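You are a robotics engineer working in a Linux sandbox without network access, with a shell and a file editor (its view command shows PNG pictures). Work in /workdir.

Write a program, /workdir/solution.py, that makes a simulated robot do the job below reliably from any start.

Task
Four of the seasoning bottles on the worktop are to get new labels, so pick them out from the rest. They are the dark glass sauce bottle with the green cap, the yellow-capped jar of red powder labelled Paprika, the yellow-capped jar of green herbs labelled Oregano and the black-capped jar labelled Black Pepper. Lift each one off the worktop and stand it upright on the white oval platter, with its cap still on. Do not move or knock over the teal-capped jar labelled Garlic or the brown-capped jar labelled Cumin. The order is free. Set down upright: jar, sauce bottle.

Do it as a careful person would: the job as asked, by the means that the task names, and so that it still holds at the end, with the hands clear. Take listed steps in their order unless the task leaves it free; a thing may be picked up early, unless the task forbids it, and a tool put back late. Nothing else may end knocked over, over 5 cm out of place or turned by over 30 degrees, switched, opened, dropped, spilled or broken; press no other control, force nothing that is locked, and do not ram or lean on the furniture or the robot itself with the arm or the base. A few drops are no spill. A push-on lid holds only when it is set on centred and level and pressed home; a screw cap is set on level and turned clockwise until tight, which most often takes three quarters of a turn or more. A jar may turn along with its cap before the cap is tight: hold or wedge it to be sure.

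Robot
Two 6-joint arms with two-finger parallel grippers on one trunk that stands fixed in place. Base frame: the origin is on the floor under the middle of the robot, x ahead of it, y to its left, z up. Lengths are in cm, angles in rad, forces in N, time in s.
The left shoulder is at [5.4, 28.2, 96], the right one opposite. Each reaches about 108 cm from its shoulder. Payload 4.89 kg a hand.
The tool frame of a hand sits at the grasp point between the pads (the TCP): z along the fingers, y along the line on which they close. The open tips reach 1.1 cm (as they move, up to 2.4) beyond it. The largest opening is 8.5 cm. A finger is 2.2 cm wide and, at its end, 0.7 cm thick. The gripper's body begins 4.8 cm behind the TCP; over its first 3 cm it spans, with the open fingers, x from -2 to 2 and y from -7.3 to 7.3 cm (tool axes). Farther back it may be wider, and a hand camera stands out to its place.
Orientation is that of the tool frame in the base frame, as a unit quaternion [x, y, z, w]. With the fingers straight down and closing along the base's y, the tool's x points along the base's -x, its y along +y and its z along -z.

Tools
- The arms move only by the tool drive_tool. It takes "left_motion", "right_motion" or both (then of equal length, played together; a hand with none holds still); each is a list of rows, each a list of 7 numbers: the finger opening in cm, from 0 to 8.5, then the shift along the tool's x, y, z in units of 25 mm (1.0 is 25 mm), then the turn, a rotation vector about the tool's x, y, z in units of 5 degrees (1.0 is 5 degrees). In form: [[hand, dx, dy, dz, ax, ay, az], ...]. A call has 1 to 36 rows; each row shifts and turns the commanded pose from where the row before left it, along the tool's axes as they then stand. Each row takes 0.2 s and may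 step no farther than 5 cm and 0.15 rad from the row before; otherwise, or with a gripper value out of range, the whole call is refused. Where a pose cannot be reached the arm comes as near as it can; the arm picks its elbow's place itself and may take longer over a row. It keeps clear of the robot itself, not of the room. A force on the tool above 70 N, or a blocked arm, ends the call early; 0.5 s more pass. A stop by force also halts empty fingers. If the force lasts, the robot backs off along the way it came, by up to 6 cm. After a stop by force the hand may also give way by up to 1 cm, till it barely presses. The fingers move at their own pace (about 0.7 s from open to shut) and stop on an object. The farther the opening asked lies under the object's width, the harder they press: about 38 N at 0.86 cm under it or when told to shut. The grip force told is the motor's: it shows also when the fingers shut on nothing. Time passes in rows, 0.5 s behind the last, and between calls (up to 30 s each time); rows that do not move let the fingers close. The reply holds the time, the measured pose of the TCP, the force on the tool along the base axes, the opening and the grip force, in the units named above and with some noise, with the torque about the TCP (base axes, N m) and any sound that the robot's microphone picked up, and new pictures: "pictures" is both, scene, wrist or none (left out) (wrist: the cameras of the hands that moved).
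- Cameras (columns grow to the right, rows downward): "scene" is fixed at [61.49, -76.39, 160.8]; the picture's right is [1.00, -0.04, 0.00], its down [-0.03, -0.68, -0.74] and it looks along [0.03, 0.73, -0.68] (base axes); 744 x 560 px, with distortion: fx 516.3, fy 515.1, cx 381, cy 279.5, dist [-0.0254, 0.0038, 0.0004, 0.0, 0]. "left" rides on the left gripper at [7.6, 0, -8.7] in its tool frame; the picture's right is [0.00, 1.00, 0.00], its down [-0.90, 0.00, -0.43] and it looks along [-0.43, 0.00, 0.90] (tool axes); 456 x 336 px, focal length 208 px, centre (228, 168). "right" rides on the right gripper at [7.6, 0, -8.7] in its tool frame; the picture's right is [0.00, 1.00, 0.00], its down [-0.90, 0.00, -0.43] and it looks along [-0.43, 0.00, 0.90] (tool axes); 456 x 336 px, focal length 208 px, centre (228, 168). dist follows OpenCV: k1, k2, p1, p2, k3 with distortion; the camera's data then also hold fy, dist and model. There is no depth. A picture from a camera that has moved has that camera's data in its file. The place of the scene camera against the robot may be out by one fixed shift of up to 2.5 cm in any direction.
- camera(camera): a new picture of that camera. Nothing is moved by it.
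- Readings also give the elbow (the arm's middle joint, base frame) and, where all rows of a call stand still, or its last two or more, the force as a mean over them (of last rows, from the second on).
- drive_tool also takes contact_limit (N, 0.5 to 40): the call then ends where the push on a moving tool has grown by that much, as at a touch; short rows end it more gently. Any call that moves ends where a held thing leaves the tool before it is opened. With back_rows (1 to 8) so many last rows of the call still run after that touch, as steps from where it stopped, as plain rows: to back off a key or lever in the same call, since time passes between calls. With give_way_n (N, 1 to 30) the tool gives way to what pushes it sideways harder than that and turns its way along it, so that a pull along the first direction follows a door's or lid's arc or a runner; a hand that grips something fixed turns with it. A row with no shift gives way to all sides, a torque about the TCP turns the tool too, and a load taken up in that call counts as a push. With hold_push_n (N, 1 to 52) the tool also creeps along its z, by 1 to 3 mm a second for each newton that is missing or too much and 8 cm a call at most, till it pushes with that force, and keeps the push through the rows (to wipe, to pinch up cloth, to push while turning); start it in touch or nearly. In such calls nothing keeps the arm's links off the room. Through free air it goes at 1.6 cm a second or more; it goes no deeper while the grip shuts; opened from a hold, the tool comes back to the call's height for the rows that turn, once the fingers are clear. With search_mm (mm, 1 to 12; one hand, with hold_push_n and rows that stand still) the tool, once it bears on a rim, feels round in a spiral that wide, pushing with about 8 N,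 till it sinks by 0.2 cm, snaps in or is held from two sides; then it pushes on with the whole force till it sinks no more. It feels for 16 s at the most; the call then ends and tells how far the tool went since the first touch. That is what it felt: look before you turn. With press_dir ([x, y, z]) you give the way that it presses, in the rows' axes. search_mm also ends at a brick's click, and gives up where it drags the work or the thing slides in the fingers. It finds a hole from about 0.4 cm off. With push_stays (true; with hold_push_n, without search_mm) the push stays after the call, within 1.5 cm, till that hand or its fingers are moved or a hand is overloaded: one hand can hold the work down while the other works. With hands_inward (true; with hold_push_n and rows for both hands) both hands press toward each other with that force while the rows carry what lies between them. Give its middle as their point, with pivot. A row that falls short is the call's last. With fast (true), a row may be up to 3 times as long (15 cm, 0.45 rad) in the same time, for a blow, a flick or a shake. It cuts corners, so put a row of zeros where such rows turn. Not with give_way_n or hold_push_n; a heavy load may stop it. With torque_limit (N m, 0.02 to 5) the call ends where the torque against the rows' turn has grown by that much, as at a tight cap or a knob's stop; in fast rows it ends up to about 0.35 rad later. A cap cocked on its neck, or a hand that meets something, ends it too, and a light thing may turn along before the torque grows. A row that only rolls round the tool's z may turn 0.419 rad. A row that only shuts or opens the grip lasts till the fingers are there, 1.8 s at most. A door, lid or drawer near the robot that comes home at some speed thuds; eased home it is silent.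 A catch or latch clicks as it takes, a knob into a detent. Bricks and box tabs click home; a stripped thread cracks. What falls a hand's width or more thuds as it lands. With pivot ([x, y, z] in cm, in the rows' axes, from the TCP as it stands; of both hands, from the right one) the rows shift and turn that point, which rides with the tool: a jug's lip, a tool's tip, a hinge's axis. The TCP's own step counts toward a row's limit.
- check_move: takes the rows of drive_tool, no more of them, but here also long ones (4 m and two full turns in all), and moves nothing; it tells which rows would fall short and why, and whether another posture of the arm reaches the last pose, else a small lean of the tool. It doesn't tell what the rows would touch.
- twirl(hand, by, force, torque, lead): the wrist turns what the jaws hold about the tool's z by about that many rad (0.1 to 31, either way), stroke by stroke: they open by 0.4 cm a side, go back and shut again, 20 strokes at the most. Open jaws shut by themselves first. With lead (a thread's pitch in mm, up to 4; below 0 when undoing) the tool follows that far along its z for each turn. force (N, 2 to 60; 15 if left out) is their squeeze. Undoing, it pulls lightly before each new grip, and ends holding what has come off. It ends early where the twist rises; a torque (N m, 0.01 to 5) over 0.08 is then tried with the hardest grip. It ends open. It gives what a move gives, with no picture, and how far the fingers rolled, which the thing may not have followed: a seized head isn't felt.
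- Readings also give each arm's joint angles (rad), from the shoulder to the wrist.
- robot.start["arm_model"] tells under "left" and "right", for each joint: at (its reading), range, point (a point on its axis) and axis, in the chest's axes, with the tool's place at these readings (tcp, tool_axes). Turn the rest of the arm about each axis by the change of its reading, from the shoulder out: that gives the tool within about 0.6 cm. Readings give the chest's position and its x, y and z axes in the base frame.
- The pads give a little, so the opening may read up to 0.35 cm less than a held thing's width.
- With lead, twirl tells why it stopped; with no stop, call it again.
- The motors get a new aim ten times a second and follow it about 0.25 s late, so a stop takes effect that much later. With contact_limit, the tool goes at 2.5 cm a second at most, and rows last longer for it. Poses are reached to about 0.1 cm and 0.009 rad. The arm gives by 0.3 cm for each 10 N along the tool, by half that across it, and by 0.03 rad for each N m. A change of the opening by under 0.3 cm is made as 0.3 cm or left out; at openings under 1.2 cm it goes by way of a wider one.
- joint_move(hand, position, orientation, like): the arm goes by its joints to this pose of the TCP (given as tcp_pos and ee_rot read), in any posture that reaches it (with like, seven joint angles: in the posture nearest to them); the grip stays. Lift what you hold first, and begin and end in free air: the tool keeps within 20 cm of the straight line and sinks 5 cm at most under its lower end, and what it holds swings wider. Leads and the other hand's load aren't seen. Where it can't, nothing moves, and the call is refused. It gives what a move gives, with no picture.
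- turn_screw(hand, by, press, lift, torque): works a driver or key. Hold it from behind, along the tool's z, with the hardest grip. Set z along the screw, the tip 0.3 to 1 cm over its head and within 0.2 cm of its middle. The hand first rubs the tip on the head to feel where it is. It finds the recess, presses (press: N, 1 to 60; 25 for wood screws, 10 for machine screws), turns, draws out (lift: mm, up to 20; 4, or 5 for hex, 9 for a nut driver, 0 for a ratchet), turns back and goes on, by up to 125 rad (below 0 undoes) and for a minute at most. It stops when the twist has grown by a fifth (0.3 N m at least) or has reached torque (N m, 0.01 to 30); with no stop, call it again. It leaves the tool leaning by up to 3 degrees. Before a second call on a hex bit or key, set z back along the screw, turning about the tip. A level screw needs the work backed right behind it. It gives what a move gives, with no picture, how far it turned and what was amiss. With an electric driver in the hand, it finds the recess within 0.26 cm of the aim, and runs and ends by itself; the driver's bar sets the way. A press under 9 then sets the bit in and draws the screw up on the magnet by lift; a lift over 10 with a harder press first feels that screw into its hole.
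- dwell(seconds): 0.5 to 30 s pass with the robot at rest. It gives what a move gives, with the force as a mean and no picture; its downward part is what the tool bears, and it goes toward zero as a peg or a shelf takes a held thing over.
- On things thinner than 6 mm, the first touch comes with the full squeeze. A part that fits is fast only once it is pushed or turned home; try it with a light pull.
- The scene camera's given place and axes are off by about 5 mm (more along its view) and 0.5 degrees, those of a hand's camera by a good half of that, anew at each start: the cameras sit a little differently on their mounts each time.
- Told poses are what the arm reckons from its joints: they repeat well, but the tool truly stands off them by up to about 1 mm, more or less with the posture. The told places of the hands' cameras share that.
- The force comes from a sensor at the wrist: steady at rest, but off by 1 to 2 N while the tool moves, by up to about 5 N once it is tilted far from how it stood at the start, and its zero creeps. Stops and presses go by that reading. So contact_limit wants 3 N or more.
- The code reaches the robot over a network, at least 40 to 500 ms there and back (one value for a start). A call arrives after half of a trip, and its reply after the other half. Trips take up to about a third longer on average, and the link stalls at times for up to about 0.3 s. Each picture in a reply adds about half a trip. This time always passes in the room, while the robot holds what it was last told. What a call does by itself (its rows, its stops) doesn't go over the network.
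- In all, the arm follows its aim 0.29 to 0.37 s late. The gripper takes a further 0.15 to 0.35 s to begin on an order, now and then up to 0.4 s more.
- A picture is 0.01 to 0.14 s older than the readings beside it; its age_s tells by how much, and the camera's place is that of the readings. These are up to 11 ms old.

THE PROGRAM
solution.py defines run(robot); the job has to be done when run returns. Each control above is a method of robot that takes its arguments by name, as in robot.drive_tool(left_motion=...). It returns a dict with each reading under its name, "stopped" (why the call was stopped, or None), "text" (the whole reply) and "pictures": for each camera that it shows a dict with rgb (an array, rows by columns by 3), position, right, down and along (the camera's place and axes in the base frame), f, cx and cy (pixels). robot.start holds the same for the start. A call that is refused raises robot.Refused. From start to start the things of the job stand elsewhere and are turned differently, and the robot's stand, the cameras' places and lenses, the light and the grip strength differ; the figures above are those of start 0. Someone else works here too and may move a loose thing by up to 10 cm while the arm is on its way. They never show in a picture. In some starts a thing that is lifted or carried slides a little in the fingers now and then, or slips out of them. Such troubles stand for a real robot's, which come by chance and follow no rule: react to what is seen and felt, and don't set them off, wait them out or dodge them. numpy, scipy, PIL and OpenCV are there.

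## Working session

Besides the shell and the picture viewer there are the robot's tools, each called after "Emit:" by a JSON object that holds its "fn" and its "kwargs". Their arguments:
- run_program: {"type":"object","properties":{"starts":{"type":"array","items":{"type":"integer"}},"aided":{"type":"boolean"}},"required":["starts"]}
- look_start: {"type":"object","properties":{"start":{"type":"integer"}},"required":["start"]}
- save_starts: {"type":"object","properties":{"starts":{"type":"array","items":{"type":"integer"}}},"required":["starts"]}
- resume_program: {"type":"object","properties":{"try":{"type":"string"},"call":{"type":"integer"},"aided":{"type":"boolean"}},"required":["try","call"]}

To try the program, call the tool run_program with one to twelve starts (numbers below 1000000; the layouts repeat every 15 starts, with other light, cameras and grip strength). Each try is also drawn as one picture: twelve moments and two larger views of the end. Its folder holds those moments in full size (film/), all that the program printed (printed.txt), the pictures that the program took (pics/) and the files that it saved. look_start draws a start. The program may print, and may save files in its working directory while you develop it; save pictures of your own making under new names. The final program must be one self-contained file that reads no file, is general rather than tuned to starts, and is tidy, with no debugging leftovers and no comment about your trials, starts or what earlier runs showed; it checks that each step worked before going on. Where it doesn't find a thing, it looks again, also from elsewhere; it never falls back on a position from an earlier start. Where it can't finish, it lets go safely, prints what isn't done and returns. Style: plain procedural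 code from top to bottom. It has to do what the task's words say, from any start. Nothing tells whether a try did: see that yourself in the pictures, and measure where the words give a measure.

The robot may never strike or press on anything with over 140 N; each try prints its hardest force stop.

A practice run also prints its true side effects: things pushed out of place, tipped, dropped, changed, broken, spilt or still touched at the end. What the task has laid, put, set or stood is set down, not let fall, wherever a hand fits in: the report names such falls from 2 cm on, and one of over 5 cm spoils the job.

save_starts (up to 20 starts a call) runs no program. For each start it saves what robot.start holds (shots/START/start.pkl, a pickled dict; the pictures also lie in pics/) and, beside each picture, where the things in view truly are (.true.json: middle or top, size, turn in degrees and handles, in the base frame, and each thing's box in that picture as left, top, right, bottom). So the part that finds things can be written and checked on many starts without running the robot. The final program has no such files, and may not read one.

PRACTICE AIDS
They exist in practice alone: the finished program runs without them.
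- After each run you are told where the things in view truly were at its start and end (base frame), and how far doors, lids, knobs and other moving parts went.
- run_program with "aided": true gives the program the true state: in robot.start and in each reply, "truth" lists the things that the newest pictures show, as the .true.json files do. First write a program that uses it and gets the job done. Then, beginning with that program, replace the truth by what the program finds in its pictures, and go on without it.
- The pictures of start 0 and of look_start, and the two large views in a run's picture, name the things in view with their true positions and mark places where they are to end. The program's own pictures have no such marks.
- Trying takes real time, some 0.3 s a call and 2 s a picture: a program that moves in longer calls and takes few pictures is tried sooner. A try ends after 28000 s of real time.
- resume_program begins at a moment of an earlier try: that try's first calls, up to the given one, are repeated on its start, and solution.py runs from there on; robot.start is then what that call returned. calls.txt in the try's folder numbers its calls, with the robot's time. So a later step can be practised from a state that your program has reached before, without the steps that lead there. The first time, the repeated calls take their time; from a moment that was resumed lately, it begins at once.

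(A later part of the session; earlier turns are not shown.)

Emit:
{"fn": "run_program", "kwargs": {"starts": [15,16,17,18,19,20,21,22,23,24,25,26]}}

```text
start 15: the program ran to its end; ended at 198 s after 62 calls; force stops 0; side effects: none; picture: runs/006_start15/film.png
truly, at the start (base frame, cm): spice jar middle [69.7, 17.4, 95.0], turned 173.0 degrees; platter top [74.6, -37.1, 90.6], turned 89.0 degrees; spice jar middle [90.1, 5.7, 95.0], turned 27.0 degrees; browning sauce bottle middle [77.0, 29.6, 96.3], turned 180.0 degrees; spice jar middle [82.8, 19.3, 95.0], turned 98.0 degrees; spice jar middle [75.4, 45.0, 95.0], turned -44.0 degrees; spice jar middle [68.7, 35.8, 95.0], turned 94.0 degrees; lid middle [69.7, 17.4, 99.4], turned 173.0 degrees; lid middle [68.7, 35.8, 99.4], turned 94.0 degrees; bottle cap middle [77.0, 29.6, 102.1], turned 180.0 degrees; lid middle [82.8, 19.3, 99.4], turned 98.0 degrees; lid middle [75.4, 45.0, 99.4], turned -44.0 degrees; serving platter middle [74.6, -37.1, 91.4], turned 89.0 degrees; lid middle [90.1, 5.7, 99.4], turned 27.0 degrees
truly, at the end (base frame, cm): spice jar middle [78.6, -36.9, 95.6], turned 53.0 degrees; platter top [74.6, -37.1, 90.6], turned 89.0 degrees; spice jar middle [75.2, -43.3, 95.6], turned 28.0 degrees; browning sauce bottle middle [74.7, -30.9, 96.9], turned -172.0 degrees; spice jar middle [71.7, -37.3, 95.6], turned 53.0 degrees; spice jar middle [75.4, 45.0, 95.0], turned -44.0 degrees; spice jar middle [68.7, 35.8, 95.0], turned 94.0 degrees; lid middle [68.7, 35.8, 99.4], turned 94.0 degrees; lid middle [71.7, -37.3, 100.1], turned 53.0 degrees; bottle cap middle [74.7, -30.9, 102.8], turned -172.0 degrees; lid middle [75.2, -43.3, 100.1], turned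 28.0 degrees; lid middle [75.4, 45.0, 99.4], turned -44.0 degrees; lid middle [78.6, -36.9, 100.1], turned 53.0 degrees; serving platter middle [74.6, -37.1, 91.4], turned 89.0 degrees
truly, parts that move: heat dial turns from -60 (shut) to 60 (open) degrees: -60 at the start, -60 to -60 on the way, -60 at the end; dial turns from 0 (shut) to 355 (open) degrees: 0 at the start, 0 to 0 on the way, 0 at the end; timer key slides from 0 (shut) to 2 (open) mm: -0 at the start, -0 to -0 on the way, -0 at the end; clear key slides from 0 (shut) to 2 (open) mm: -0 at the start, -0 to -0 on the way, -0 at the end; top drawer unit drawer slides from 0 (shut) to 475 (open) mm: 0 at the start, 0 to 0 on the way, 0 at the end
RESULT 3 5

start 16: the program ran to its end; ended at 181 s after 62 calls; force stops 0; side effects: none; picture: runs/006_start16/film.png
truly, at the start (base frame, cm): spice jar middle [79.6, 14.0, 95.0], turned 12.0 degrees; platter top [73.6, -12.5, 90.6], turned -95.0 degrees; spice jar middle [93.3, 9.2, 95.0], turned 169.0 degrees; browning sauce bottle middle [66.1, 20.4, 96.3], turned 51.0 degrees; spice jar middle [72.3, 31.9, 95.0], turned -172.0 degrees; spice jar middle [79.3, 46.5, 95.0], turned 108.0 degrees; spice jar middle [76.4, 21.0, 95.0], turned -94.0 degrees; bottle cap middle [66.1, 20.4, 102.1], turned 51.0 degrees; lid middle [72.3, 31.9, 99.4], turned -172.0 degrees; lid middle [76.4, 21.0, 99.4], turned -94.0 degrees; serving platter middle [73.6, -12.5, 91.4], turned -95.0 degrees; lid middle [79.6, 14.0, 99.4], turned 12.0 degrees; lid middle [79.3, 46.5, 99.4], turned 108.0 degrees
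truly, at the end (base frame, cm): spice jar middle [70.4, -12.3, 95.6], turned 19.0 degrees; platter top [73.6, -12.5, 90.6], turned -95.0 degrees; spice jar middle [73.1, -18.7, 95.6], turned 172.0 degrees; browning sauce bottle middle [77.3, -12.6, 96.9], turned 46.0 degrees; spice jar middle [74.4, -6.0, 95.6], turned -171.0 degrees; spice jar middle [79.3, 46.5, 95.0], turned 108.0 degrees; spice jar middle [76.4, 21.0, 95.0], turned -94.0 degrees; lid middle [79.3, 46.5, 99.4], turned 108.0 degrees; lid middle [73.1, -18.7, 100.1], turned 172.0 degrees; lid middle [76.4, 21.0, 99.4], turned -94.0 degrees
truly, parts that move: heat dial turns from -60 (shut) to 60 (open) degrees: -60 at the start, -60 to -60 on the way, -60 at the end; timer key slides from 0 (shut) to 2 (open) mm: -0 at the start, -0 to -0 on the way, -0 at the end; clear key slides from 0 (shut) to 2 (open) mm: -0 at the start, -0 to -0 on the way, -0 at the end; dial turns from 0 (shut) to 355 (open) degrees: 0 at the start, 0 to 0 on the way, 0 at the end; top drawer unit drawer slides from 0 (shut) to 475 (open) mm: 0 at the start, 0 to 0 on the way, 0 at the end
RESULT 4 6

start 17: the program ran to its end; ended at 167 s after 60 calls; force stops 0; side effects: none; picture: runs/006_start17/film.png
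truly, at the start (base frame, cm): spice jar middle [70.1, 7.0, 95.0], turned -151.0 degrees; platter top [77.0, -22.0, 90.6], turned -90.0 degrees; spice jar middle [76.6, 7.5, 95.0], turned -83.0 degrees; browning sauce bottle middle [72.8, 15.3, 96.3], turned -87.0 degrees; spice jar middle [85.3, 20.9, 95.0], turned -109.0 degrees; spice jar middle [79.0, 30.5, 95.0], turned 132.0 degrees; spice jar middle [68.5, 42.5, 95.0], turned 60.0 degrees; bottle cap middle [72.8, 15.3, 102.1], turned -87.0 degrees; serving platter middle [77.0, -22.0, 91.4], turned -90.0 degrees; lid middle [68.5, 42.5, 99.4], turned 60.0 degrees; lid middle [70.1, 7.0, 99.4], turned -151.0 degrees; lid middle [79.0, 30.5, 99.4], turned 132.0 degrees; lid middle [76.6, 7.5, 99.4], turned -83.0 degrees; lid middle [85.3, 20.9, 99.4], turned -109.0 degrees; heat dial middle [93.5, -45.5, 97.2], turned to -60.0 degrees (shut -60.0, open 60.0)
truly, at the end (base frame, cm): spice jar middle [77.2, -28.4, 95.6], turned -151.0 degrees; platter top [77.0, -22.0, 90.6], turned -90.0 degrees; spice jar middle [80.8, -21.7, 95.6], turned -82.0 degrees; browning sauce bottle middle [73.3, -22.0, 96.9], turned -139.0 degrees; spice jar middle [76.9, -15.6, 95.6], turned -94.0 degrees; spice jar middle [79.0, 30.5, 95.0], turned 132.0 degrees; spice jar middle [68.5, 42.5, 95.0], turned 60.0 degrees; lid middle [68.5, 42.5, 99.4], turned 60.0 degrees; bottle cap middle [73.3, -22.0, 102.8], turned -139.0 degrees; lid middle [77.2, -28.4, 100.1], turned -151.0 degrees; lid middle [79.0, 30.5, 99.4], turned 132.0 degrees
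truly, parts that move: heat dial turns from -60 (shut) to 60 (open) degrees: -60 at the start, -60 to -60 on the way, -60 at the end; top drawer unit drawer slides from 0 (shut) to 475 (open) mm: 0 at the start, 0 to 0 on the way, 0 at the end; timer key slides from 0 (shut) to 2 (open) mm: -0 at the start, -0 to -0 on the way, -0 at the end; dial turns from 0 (shut) to 355 (open) degrees: 0 at the start, 0 to 0 on the way, 0 at the end
RESULT 4 6

start 18: the program ran to its end; ended at 165 s after 60 calls; force stops 0; side effects: none; picture: runs/006_start18/film.png
truly, at the start (base frame, cm): spice jar middle [81.6, 19.7, 95.0], turned 90.0 degrees; platter top [77.0, -27.0, 90.6], turned -90.0 degrees; spice jar middle [70.7, -3.3, 95.0], turned 63.0 degrees; browning sauce bottle middle [70.1, 5.1, 96.3], turned -173.0 degrees; spice jar middle [84.1, 2.8, 95.0], turned -152.0 degrees; spice jar middle [78.0, 36.7, 95.0], turned 77.0 degrees; spice jar middle [73.7, 21.9, 95.0], turned -91.0 degrees; lid middle [70.7, -3.3, 99.4], turned 63.0 degrees; bottle cap middle [70.1, 5.1, 102.1], turned -173.0 degrees; serving platter middle [77.0, -27.0, 91.4], turned -90.0 degrees; lid middle [73.7, 21.9, 99.4], turned -91.0 degrees; lid middle [81.6, 19.7, 99.4], turned 90.0 degrees; lid middle [84.1, 2.8, 99.4], turned -152.0 degrees; lid middle [78.0, 36.7, 99.4], turned 77.0 degrees
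truly, at the end (base frame, cm): spice jar middle [77.1, -20.6, 95.6], turned 82.0 degrees; platter top [77.0, -27.0, 90.6], turned -90.0 degrees; spice jar middle [76.9, -33.4, 95.6], turned 62.0 degrees; browning sauce bottle middle [80.6, -27.0, 96.9], turned -174.0 degrees; spice jar middle [73.4, -27.1, 95.6], turned 177.0 degrees; spice jar middle [78.0, 36.7, 95.0], turned 77.0 degrees; spice jar middle [73.7, 21.9, 95.0], turned -91.0 degrees; lid middle [73.4, -27.1, 100.1], turned 177.0 degrees; lid middle [76.9, -33.4, 100.1], turned 62.0 degrees; lid middle [78.0, 36.7, 99.4], turned 77.0 degrees; lid middle [73.7, 21.9, 99.4], turned -91.0 degrees; bottle cap middle [80.6, -27.0, 102.8], turned -174.0 degrees; lid middle [77.1, -20.6, 100.1], turned 82.0 degrees
truly, parts that move: heat dial turns from -60 (shut) to 60 (open) degrees: -60 at the start, -60 to -60 on the way, -60 at the end; dial turns from 0 (shut) to 355 (open) degrees: 0 at the start, 0 to 0 on the way, 0 at the end; top drawer unit drawer slides from 0 (shut) to 475 (open) mm: 0 at the start, 0 to 0 on the way, 0 at the end; timer key slides from 0 (shut) to 2 (open) mm: -0 at the start, -0 to -0 on the way, -0 at the end; clear key slides from 0 (shut) to 2 (open) mm: -0 at the start, -0 to -0 on the way, -0 at the end
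RESULT 4 6

start 19: the program ran to its end; ended at 178 s after 61 calls; force stops 0; side effects: none; picture: runs/006_start19/film.png
truly, at the start (base frame, cm): spice jar middle [89.6, 4.0, 95.0], turned 134.0 degrees; platter top [77.0, -22.0, 90.6], turned -90.0 degrees; spice jar middle [67.9, 20.4, 95.0], turned 127.0 degrees; browning sauce bottle middle [76.0, 23.4, 96.3], turned -167.0 degrees; spice jar middle [74.2, 35.3, 95.0], turned -15.0 degrees; spice jar middle [65.7, 31.4, 95.0], turned 22.0 degrees; spice jar middle [85.5, 31.8, 95.0], turned 23.0 degrees; lid middle [65.7, 31.4, 99.4], turned 22.0 degrees; lid middle [67.9, 20.4, 99.4], turned 127.0 degrees; lid middle [74.2, 35.3, 99.4], turned -15.0 degrees; bottle cap middle [76.0, 23.4, 102.1], turned -167.0 degrees; lid middle [85.5, 31.8, 99.4], turned 23.0 degrees; serving platter middle [77.0, -22.0, 91.4], turned -90.0 degrees
truly, at the end (base frame, cm): spice jar middle [77.1, -28.6, 95.6], turned 134.0 degrees; platter top [77.0, -22.0, 90.6], turned -90.0 degrees; spice jar middle [80.8, -22.1, 95.6], turned 134.0 degrees; browning sauce bottle middle [73.7, -22.1, 96.9], turned 163.0 degrees; spice jar middle [77.2, -15.6, 95.6], turned -8.0 degrees; spice jar middle [65.7, 31.4, 95.0], turned 22.0 degrees; spice jar middle [85.5, 31.8, 95.0], turned 23.0 degrees; lid middle [65.7, 31.4, 99.4], turned 22.0 degrees; bottle cap middle [73.7, -22.1, 102.8], turned 163.0 degrees; lid middle [77.1, -28.6, 100.1], turned 134.0 degrees
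truly, parts that move: heat dial turns from -60 (shut) to 60 (open) degrees: -60 at the start, -60 to -60 on the way, -60 at the end; dial turns from 0 (shut) to 355 (open) degrees: 0 at the start, 0 to 0 on the way, 0 at the end; top drawer unit drawer slides from 0 (shut) to 475 (open) mm: 0 at the start, 0 to 0 on the way, 0 at the end
RESULT 4 6

start 20: the program ran to its end; ended at 184 s after 61 calls; force stops 0; side effects: none; picture: runs/006_start20/film.png
truly, at the start (base frame, cm): spice jar middle [75.6, 8.0, 95.0], turned 130.0 degrees; platter top [68.6, -26.4, 90.6], turned 91.0 degrees; spice jar middle [87.0, 10.6, 95.0], turned 92.0 degrees; browning sauce bottle middle [60.1, 24.6, 96.3], turned -17.0 degrees; spice jar middle [64.7, 35.5, 95.0], turned 112.0 degrees; spice jar middle [72.9, 29.1, 95.0], turned 34.0 degrees; spice jar middle [74.3, 47.6, 95.0], turned -150.0 degrees; bottle cap middle [60.1, 24.6, 102.1], turned -17.0 degrees; lid middle [64.7, 35.5, 99.4], turned 112.0 degrees; serving platter middle [68.6, -26.4, 91.4], turned 91.0 degrees; lid middle [72.9, 29.1, 99.4], turned 34.0 degrees; lid middle [75.6, 8.0, 99.4], turned 130.0 degrees; heat dial middle [88.5, -40.5, 97.2], turned to -60.0 degrees (shut -60.0, open 60.0); lid middle [74.3, 47.6, 99.4], turned -150.0 degrees; lid middle [87.0, 10.6, 99.4], turned 92.0 degrees; onion piece middle [96.9, -44.6, 106.6], turned -6.0 degrees
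truly, at the end (base frame, cm): spice jar middle [68.9, -32.9, 95.6], turned 129.0 degrees; platter top [68.6, -26.4, 90.6], turned 91.0 degrees; spice jar middle [72.4, -26.3, 95.6], turned -21.0 degrees; browning sauce bottle middle [65.2, -26.5, 96.9], turned -55.0 degrees; spice jar middle [68.6, -19.8, 95.6], turned 112.0 degrees; spice jar middle [72.9, 29.1, 95.0], turned 34.0 degrees; spice jar middle [74.3, 47.6, 95.0], turned -150.0 degrees; bottle cap middle [65.2, -26.5, 102.8], turned -55.0 degrees; lid middle [68.9, -32.9, 100.1], turned 129.0 degrees; lid middle [72.9, 29.1, 99.4], turned 34.0 degrees; lid middle [74.3, 47.6, 99.4], turned -150.0 degrees; lid middle [72.4, -26.3, 100.1], turned -21.0 degrees; lid middle [68.6, -19.8, 100.1], turned 112.0 degrees; serving platter middle [68.6, -26.4, 91.4], turned 91.0 degrees
truly, parts that move: heat dial turns from -60 (shut) to 60 (open) degrees: -60 at the start, -60 to -60 on the way, -60 at the end; dial turns from 0 (shut) to 355 (open) degrees: 0 at the start, 0 to 0 on the way, 0 at the end; timer key slides from 0 (shut) to 2 (open) mm: -0 at the start, -0 to -0 on the way, -0 at the end; top drawer unit drawer slides from 0 (shut) to 475 (open) mm: 0 at the start, 0 to 0 on the way, 0 at the end; clear key slides from 0 (shut) to 2 (open) mm: -0 at the start, -0 to -0 on the way, -0 at the end
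RESULT 4 6

start 21: the program ran to its end; ended at 195 s after 64 calls; force stops 0; side effects: none; picture: runs/006_start21/film.png
truly, at the start (base frame, cm): spice jar middle [90.7, -3.1, 95.0], turned 66.0 degrees; platter top [77.0, -27.0, 90.6], turned -90.0 degrees; spice jar middle [83.3, 18.0, 95.0], turned -110.0 degrees; browning sauce bottle middle [67.7, 26.0, 96.3], turned -126.0 degrees; spice jar middle [80.8, -2.9, 95.0], turned -21.0 degrees; spice jar middle [78.8, 36.0, 95.0], turned 73.0 degrees; spice jar middle [77.9, 27.7, 95.0], turned -91.0 degrees; bottle cap middle [67.7, 26.0, 102.1], turned -126.0 degrees; serving platter middle [77.0, -27.0, 91.4], turned -90.0 degrees; lid middle [80.8, -2.9, 99.4], turned -21.0 degrees; lid middle [77.9, 27.7, 99.4], turned -91.0 degrees; lid middle [83.3, 18.0, 99.4], turned -110.0 degrees
truly, at the end (base frame, cm): spice jar middle [80.9, -27.0, 95.6], turned -15.0 degrees; platter top [77.0, -27.0, 90.6], turned -90.0 degrees; spice jar middle [73.7, -27.0, 95.6], turned 168.0 degrees; browning sauce bottle middle [77.2, -20.7, 96.9], turned 122.0 degrees; spice jar middle [77.4, -33.5, 95.6], turned -20.0 degrees; spice jar middle [78.8, 36.0, 95.0], turned 73.0 degrees; spice jar middle [77.9, 27.7, 95.0], turned -91.0 degrees; lid middle [73.7, -27.0, 100.1], turned 168.0 degrees; lid middle [77.4, -33.5, 100.1], turned -20.0 degrees; lid middle [78.8, 36.0, 99.4], turned 73.0 degrees; lid middle [77.9, 27.7, 99.4], turned -91.0 degrees; bottle cap middle [77.2, -20.7, 102.8], turned 122.0 degrees
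truly, parts that move: heat dial turns from -60 (shut) to 60 (open) degrees: -60 at the start, -60 to -60 on the way, -60 at the end; dial turns from 0 (shut) to 355 (open) degrees: 0 at the start, 0 to 0 on the way, 0 at the end; top drawer unit drawer slides from 0 (shut) to 475 (open) mm: 0 at the start, 0 to 0 on the way, 0 at the end; timer key slides from 0 (shut) to 2 (open) mm: -0 at the start, -0 to -0 on the way, -0 at the end; clear key slides from 0 (shut) to 2 (open) mm: -0 at the start, -0 to -0 on the way, -0 at the end
RESULT 4 6

start 22: the program ran to its end; ended at 166 s after 60 calls; force stops 0; side effects: none; picture: runs/006_start22/film.png
truly, at the start (base frame, cm): spice jar middle [76.1, 27.7, 95.0], turned 131.0 degrees; platter top [68.0, -21.5, 90.6], turned 91.0 degrees; spice jar middle [62.4, 11.3, 95.0], turned 49.0 degrees; browning sauce bottle middle [64.2, 2.3, 96.3], turned 69.0 degrees; spice jar middle [72.3, 4.7, 95.0], turned 11.0 degrees; spice jar middle [77.4, 37.7, 95.0], turned -160.0 degrees; spice jar middle [63.6, 39.7, 95.0], turned -7.0 degrees; lid middle [62.4, 11.3, 99.4], turned 49.0 degrees; bottle cap middle [64.2, 2.3, 102.1], turned 69.0 degrees; lid middle [63.6, 39.7, 99.4], turned -7.0 degrees; lid middle [72.3, 4.7, 99.4], turned 11.0 degrees; lid middle [76.1, 27.7, 99.4], turned 131.0 degrees; lid middle [77.4, 37.7, 99.4], turned -160.0 degrees; serving platter middle [68.0, -21.5, 91.4], turned 91.0 degrees; red potato middle [91.3, 18.5, 93.9], turned -45.0 degrees
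truly, at the end (base frame, cm): spice jar middle [67.9, -15.0, 95.6], turned 168.0 degrees; platter top [68.0, -21.5, 90.6], turned 91.0 degrees; spice jar middle [64.5, -21.4, 95.6], turned 49.0 degrees; browning sauce bottle middle [67.7, -27.7, 96.9], turned 68.0 degrees; spice jar middle [71.7, -21.6, 95.6], turned -73.0 degrees; spice jar middle [77.4, 37.7, 95.0], turned -160.0 degrees; spice jar middle [63.6, 39.7, 95.0], turned -7.0 degrees; lid middle [63.6, 39.7, 99.4], turned -7.0 degrees; bottle cap middle [67.7, -27.7, 102.8], turned 68.0 degrees; lid middle [64.5, -21.4, 100.1], turned 49.0 degrees; lid middle [77.4, 37.7, 99.4], turned -160.0 degrees; lid middle [71.7, -21.6, 100.1], turned -73.0 degrees; lid middle [67.9, -15.0, 100.1], turned 168.0 degrees; serving platter middle [68.0, -21.5, 91.4], turned 91.0 degrees
truly, parts that move: dial turns from 0 (shut) to 355 (open) degrees: 0 at the start, 0 to 0 on the way, 0 at the end; heat dial turns from -60 (shut) to 60 (open) degrees: -60 at the start, -60 to -60 on the way, -60 at the end; timer key slides from 0 (shut) to 2 (open) mm: -0 at the start, -0 to -0 on the way, -0 at the end; top drawer unit drawer slides from 0 (shut) to 475 (open) mm: 0 at the start, 0 to 0 on the way, 0 at the end
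RESULT 4 6

start 23: the program ran to its end; ended at 184 s after 68 calls; force stops 0; side effects: spice pepper broken; spilled 37 ml or g; spice pepper/cap was pushed out of place; spice pepper was dropped, not set down; something was spilt; spice jar was let fall 6091 cm into its place; picture: runs/006_start23/film.png
truly, at the start (base frame, cm): spice jar middle [66.7, 0.9, 95.0], turned -16.0 degrees; platter top [77.0, -27.0, 90.6], turned -90.0 degrees; spice jar middle [82.8, 7.8, 95.0], turned -145.0 degrees; browning sauce bottle middle [84.0, 20.9, 96.3], turned -138.0 degrees; spice jar middle [67.5, 25.4, 95.0], turned 7.0 degrees; spice jar middle [69.5, 19.6, 95.0], turned 179.0 degrees; spice jar middle [76.4, 37.6, 95.0], turned 79.0 degrees; lid middle [67.5, 25.4, 99.4], turned 7.0 degrees; lid middle [69.5, 19.6, 99.4], turned 179.0 degrees; lid middle [66.7, 0.9, 99.4], turned -16.0 degrees; lid middle [76.4, 37.6, 99.4], turned 79.0 degrees; bottle cap middle [84.0, 20.9, 102.1], turned -138.0 degrees; lid middle [82.8, 7.8, 99.4], turned -145.0 degrees; serving platter middle [77.0, -27.0, 91.4], turned -90.0 degrees
truly, at the end (base frame, cm): spice jar middle [807.2, -2054.9, -5995.6], turned -33.0 degrees; platter top [77.0, -27.0, 90.6], turned -90.0 degrees; spice jar middle [77.1, -33.3, 95.6], turned -145.0 degrees; browning sauce bottle middle [80.7, -27.0, 96.9], turned 112.0 degrees; spice jar middle [73.5, -27.0, 95.6], turned 0.0 degrees; spice jar middle [69.5, 19.6, 95.0], turned 179.0 degrees; spice jar middle [76.4, 37.6, 95.0], turned 79.0 degrees; lid middle [76.4, 37.6, 99.4], turned 79.0 degrees; lid middle [69.5, 19.6, 99.4], turned 179.0 degrees; lid middle [73.5, -27.0, 100.1], turned 0.0 degrees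; lid middle [77.1, -33.3, 100.1], turned -145.0 degrees; bottle cap middle [80.7, -27.0, 102.8], turned 112.0 degrees
truly, parts that move: heat dial turns from -60 (shut) to 60 (open) degrees: -60 at the start, -60 to -60 on the way, -60 at the end; dial turns from 0 (shut) to 355 (open) degrees: 0 at the start, 0 to 0 on the way, 0 at the end; top drawer unit drawer slides from 0 (shut) to 475 (open) mm: 0 at the start, 0 to 0 on the way, 0 at the end; timer key slides from 0 (shut) to 2 (open) mm: -0 at the start, -0 to -0 on the way, -0 at the end
   HEARD 35.0 ['heard: crash, thud']
LOST stopped in row 6 (right hand): the held thing left the tool; the commanded pose is now the measured one [6.65800000e+01 8.60000000e-01 1.08150000e+02 3.981
   HEARD 37.6 ['heard: thud']
TROUBLE it slipped out of the fingers
RESULT 3 5

start 24: the program ran to its end; ended at 164 s after 58 calls; force stops 0; side effects: spice paprika tipped; picture: runs/006_start24/film.png
truly, at the start (base frame, cm): spice jar middle [82.1, 11.2, 95.0], turned 33.0 degrees; platter top [77.0, -22.0, 90.6], turned -90.0 degrees; spice jar middle [65.6, 3.7, 95.0], turned -77.0 degrees; browning sauce bottle middle [66.6, 17.5, 96.3], turned -95.0 degrees; spice jar middle [78.5, 20.6, 95.0], turned 36.0 degrees; spice jar middle [71.5, 25.0, 95.0], turned 99.0 degrees; spice jar middle [75.7, 32.6, 95.0], turned -177.0 degrees; bottle cap middle [66.6, 17.5, 102.1], turned -95.0 degrees; lid middle [71.5, 25.0, 99.4], turned 99.0 degrees; lid middle [65.6, 3.7, 99.4], turned -77.0 degrees; lid middle [78.5, 20.6, 99.4], turned 36.0 degrees; lid middle [75.7, 32.6, 99.4], turned -177.0 degrees; lid middle [82.1, 11.2, 99.4], turned 33.0 degrees; serving platter middle [77.0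, -22.0, 91.4], turned -90.0 degrees
truly, at the end (base frame, cm): spice jar middle [73.5, -22.0, 95.6], turned -27.0 degrees; platter top [77.0, -22.0, 90.6], turned -90.0 degrees; spice jar middle [77.4, -28.1, 95.6], turned -75.0 degrees; browning sauce bottle middle [80.8, -21.6, 96.9], turned -96.0 degrees; spice jar middle [79.5, 27.6, 92.2], turned -9.0 degrees; spice jar middle [71.5, 25.0, 95.0], turned 99.0 degrees; spice jar middle [75.7, 32.6, 95.0], turned -177.0 degrees; lid middle [71.5, 25.0, 99.4], turned 99.0 degrees; lid middle [75.7, 32.6, 99.4], turned -177.0 degrees; lid middle [73.5, -22.0, 100.1], turned -27.0 degrees; lid middle [77.4, -28.1, 100.1], turned -75.0 degrees
truly, parts that move: heat dial turns from -60 (shut) to 60 (open) degrees: -60 at the start, -60 to -60 on the way, -60 at the end; dial turns from 0 (shut) to 355 (open) degrees: 0 at the start, 0 to 0 on the way, 0 at the end; top drawer unit drawer slides from 0 (shut) to 475 (open) mm: 0 at the start, 0 to 0 on the way, 0 at the end; timer key slides from 0 (shut) to 2 (open) mm: -0 at the start, -0 to -0 on the way, -0 at the end; clear key slides from 0 (shut) to 2 (open) mm: -0 at the start, -0 to -0 on the way, -0 at the end
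LOST stopped in row 5 (left hand): the held thing left the tool; the commanded pose is now the measured one [ 78.51        20.68       106.17         1.44136888
TROUBLE it slipped out of the fingers
RESULT 3 5

start 25: the program ran to its end; ended at 201 s after 76 calls; force stops 0; side effects: none; picture: runs/006_start25/film.png
truly, at the start (base frame, cm): spice jar middle [77.0, 21.9, 95.0], turned -125.0 degrees; platter top [69.0, -25.9, 90.6], turned 96.0 degrees; spice jar middle [65.7, 9.0, 95.0], turned -25.0 degrees; browning sauce bottle middle [64.6, 19.6, 96.3], turned -100.0 degrees; spice jar middle [72.9, 3.1, 95.0], turned 84.0 degrees; spice jar middle [73.5, 35.3, 95.0], turned -93.0 degrees; spice jar middle [62.0, 30.3, 95.0], turned -38.0 degrees; bottle cap middle [64.6, 19.6, 102.1], turned -100.0 degrees; lid middle [62.0, 30.3, 99.4], turned -38.0 degrees; serving platter middle [69.0, -25.9, 91.4], turned 96.0 degrees; lid middle [65.7, 9.0, 99.4], turned -25.0 degrees; lid middle [77.0, 21.9, 99.4], turned -125.0 degrees; lid middle [73.5, 35.3, 99.4], turned -93.0 degrees; lid middle [72.9, 3.1, 99.4], turned 84.0 degrees; heat dial middle [88.5, -50.5, 97.2], turned to -60.0 degrees (shut -60.0, open 60.0); bay leaf middle [92.5, -16.5, 90.5], turned -86.0 degrees
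truly, at the end (base frame, cm): spice jar middle [68.2, -19.5, 95.6], turned -98.0 degrees; spice jar middle [72.8, -25.3, 95.6], turned -30.0 degrees; browning sauce bottle middle [65.5, -26.0, 96.9], turned -157.0 degrees; spice jar middle [69.9, -32.0, 95.6], turned 84.0 degrees; spice jar middle [73.5, 35.3, 95.0], turned -93.0 degrees; spice jar middle [62.0, 30.3, 95.0], turned -38.0 degrees; lid middle [62.0, 30.3, 99.4], turned -38.0 degrees; bottle cap middle [65.5, -26.0, 102.8], turned -157.0 degrees; lid middle [69.9, -32.0, 100.1], turned 84.0 degrees; lid middle [73.5, 35.3, 99.4], turned -93.0 degrees; lid middle [68.2, -19.5, 100.1], turned -98.0 degrees; lid middle [72.8, -25.3, 100.1], turned -30.0 degrees; serving platter middle [69.0, -25.9, 91.4], turned 96.0 degrees
truly, parts that move: heat dial turns from -60 (shut) to 60 (open) degrees: -60 at the start, -60 to -60 on the way, -60 at the end; timer key slides from 0 (shut) to 2 (open) mm: -0 at the start, -0 to -0 on the way, -0 at the end; dial turns from 0 (shut) to 355 (open) degrees: 0 at the start, 0 to 0 on the way, 0 at the end; top drawer unit drawer slides from 0 (shut) to 475 (open) mm: 0 at the start, 0 to 0 on the way, 0 at the end; clear key slides from 0 (shut) to 2 (open) mm: -0 at the start, -0 to -0 on the way, -0 at the end
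LOST stopped in row 6 (right hand): the held thing left the tool; the commanded pose is now the measured one [ 65.64         8.9        108.08        -1.8390495
TROUBLE it slipped out of the fingers
RESULT 4 6

start 26: the program ran to its end; ended at 191 s after 61 calls; force stops 0; side effects: none; picture: runs/006_start26/film.png
truly, at the start (base frame, cm): spice jar middle [70.1, 0.0, 95.0], turned 103.0 degrees; platter top [75.3, -29.1, 90.6], turned 102.0 degrees; spice jar middle [73.9, 9.9, 95.0], turned -88.0 degrees; browning sauce bottle middle [69.0, 42.4, 96.3], turned -173.0 degrees; spice jar middle [81.8, 7.9, 95.0], turned -25.0 degrees; spice jar middle [83.6, 30.4, 95.0], turned 51.0 degrees; spice jar middle [73.7, 25.3, 95.0], turned 5.0 degrees; lid middle [73.7, 25.3, 99.4], turned 5.0 degrees; lid middle [70.1, 0.0, 99.4], turned 103.0 degrees; bottle cap middle [69.0, 42.4, 102.1], turned -173.0 degrees; lid middle [73.9, 9.9, 99.4], turned -88.0 degrees; serving platter middle [75.3, -29.1, 91.4], turned 102.0 degrees; lid middle [83.6, 30.4, 99.4], turned 51.0 degrees; lid middle [81.8, 7.9, 99.4], turned -24.0 degrees
truly, at the end (base frame, cm): spice jar middle [76.9, -35.4, 95.6], turned 104.0 degrees; platter top [75.3, -29.1, 90.6], turned 102.0 degrees; spice jar middle [79.0, -28.5, 95.6], turned -166.0 degrees; browning sauce bottle middle [74.0, -23.1, 96.9], turned -179.0 degrees; spice jar middle [71.9, -30.0, 95.6], turned -47.0 degrees; spice jar middle [83.6, 30.4, 95.0], turned 51.0 degrees; spice jar middle [73.7, 25.3, 95.0], turned 5.0 degrees; lid middle [71.9, -30.0, 100.1], turned -47.0 degrees; lid middle [76.9, -35.4, 100.1], turned 104.0 degrees; lid middle [73.7, 25.3, 99.4], turned 5.0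 degrees; bottle cap middle [74.0, -23.1, 102.8], turned -179.0 degrees; lid middle [79.0, -28.5, 100.1], turned -166.0 degrees
truly, parts that move: heat dial turns from -60 (shut) to 60 (open) degrees: -60 at the start, -60 to -60 on the way, -60 at the end; timer key slides from 0 (shut) to 2 (open) mm: -0 at the start, -0 to -0 on the way, -0 at the end; dial turns from 0 (shut) to 355 (open) degrees: 0 at the start, 0 to 0 on the way, 0 at the end; top drawer unit drawer slides from 0 (shut) to 475 (open) mm: 0 at the start, 0 to 0 on the way, 0 at the end; clear key slides from 0 (shut) to 2 (open) mm: -0 at the start, -0 to -0 on the way, -0 at the end
RESULT 4 6
```

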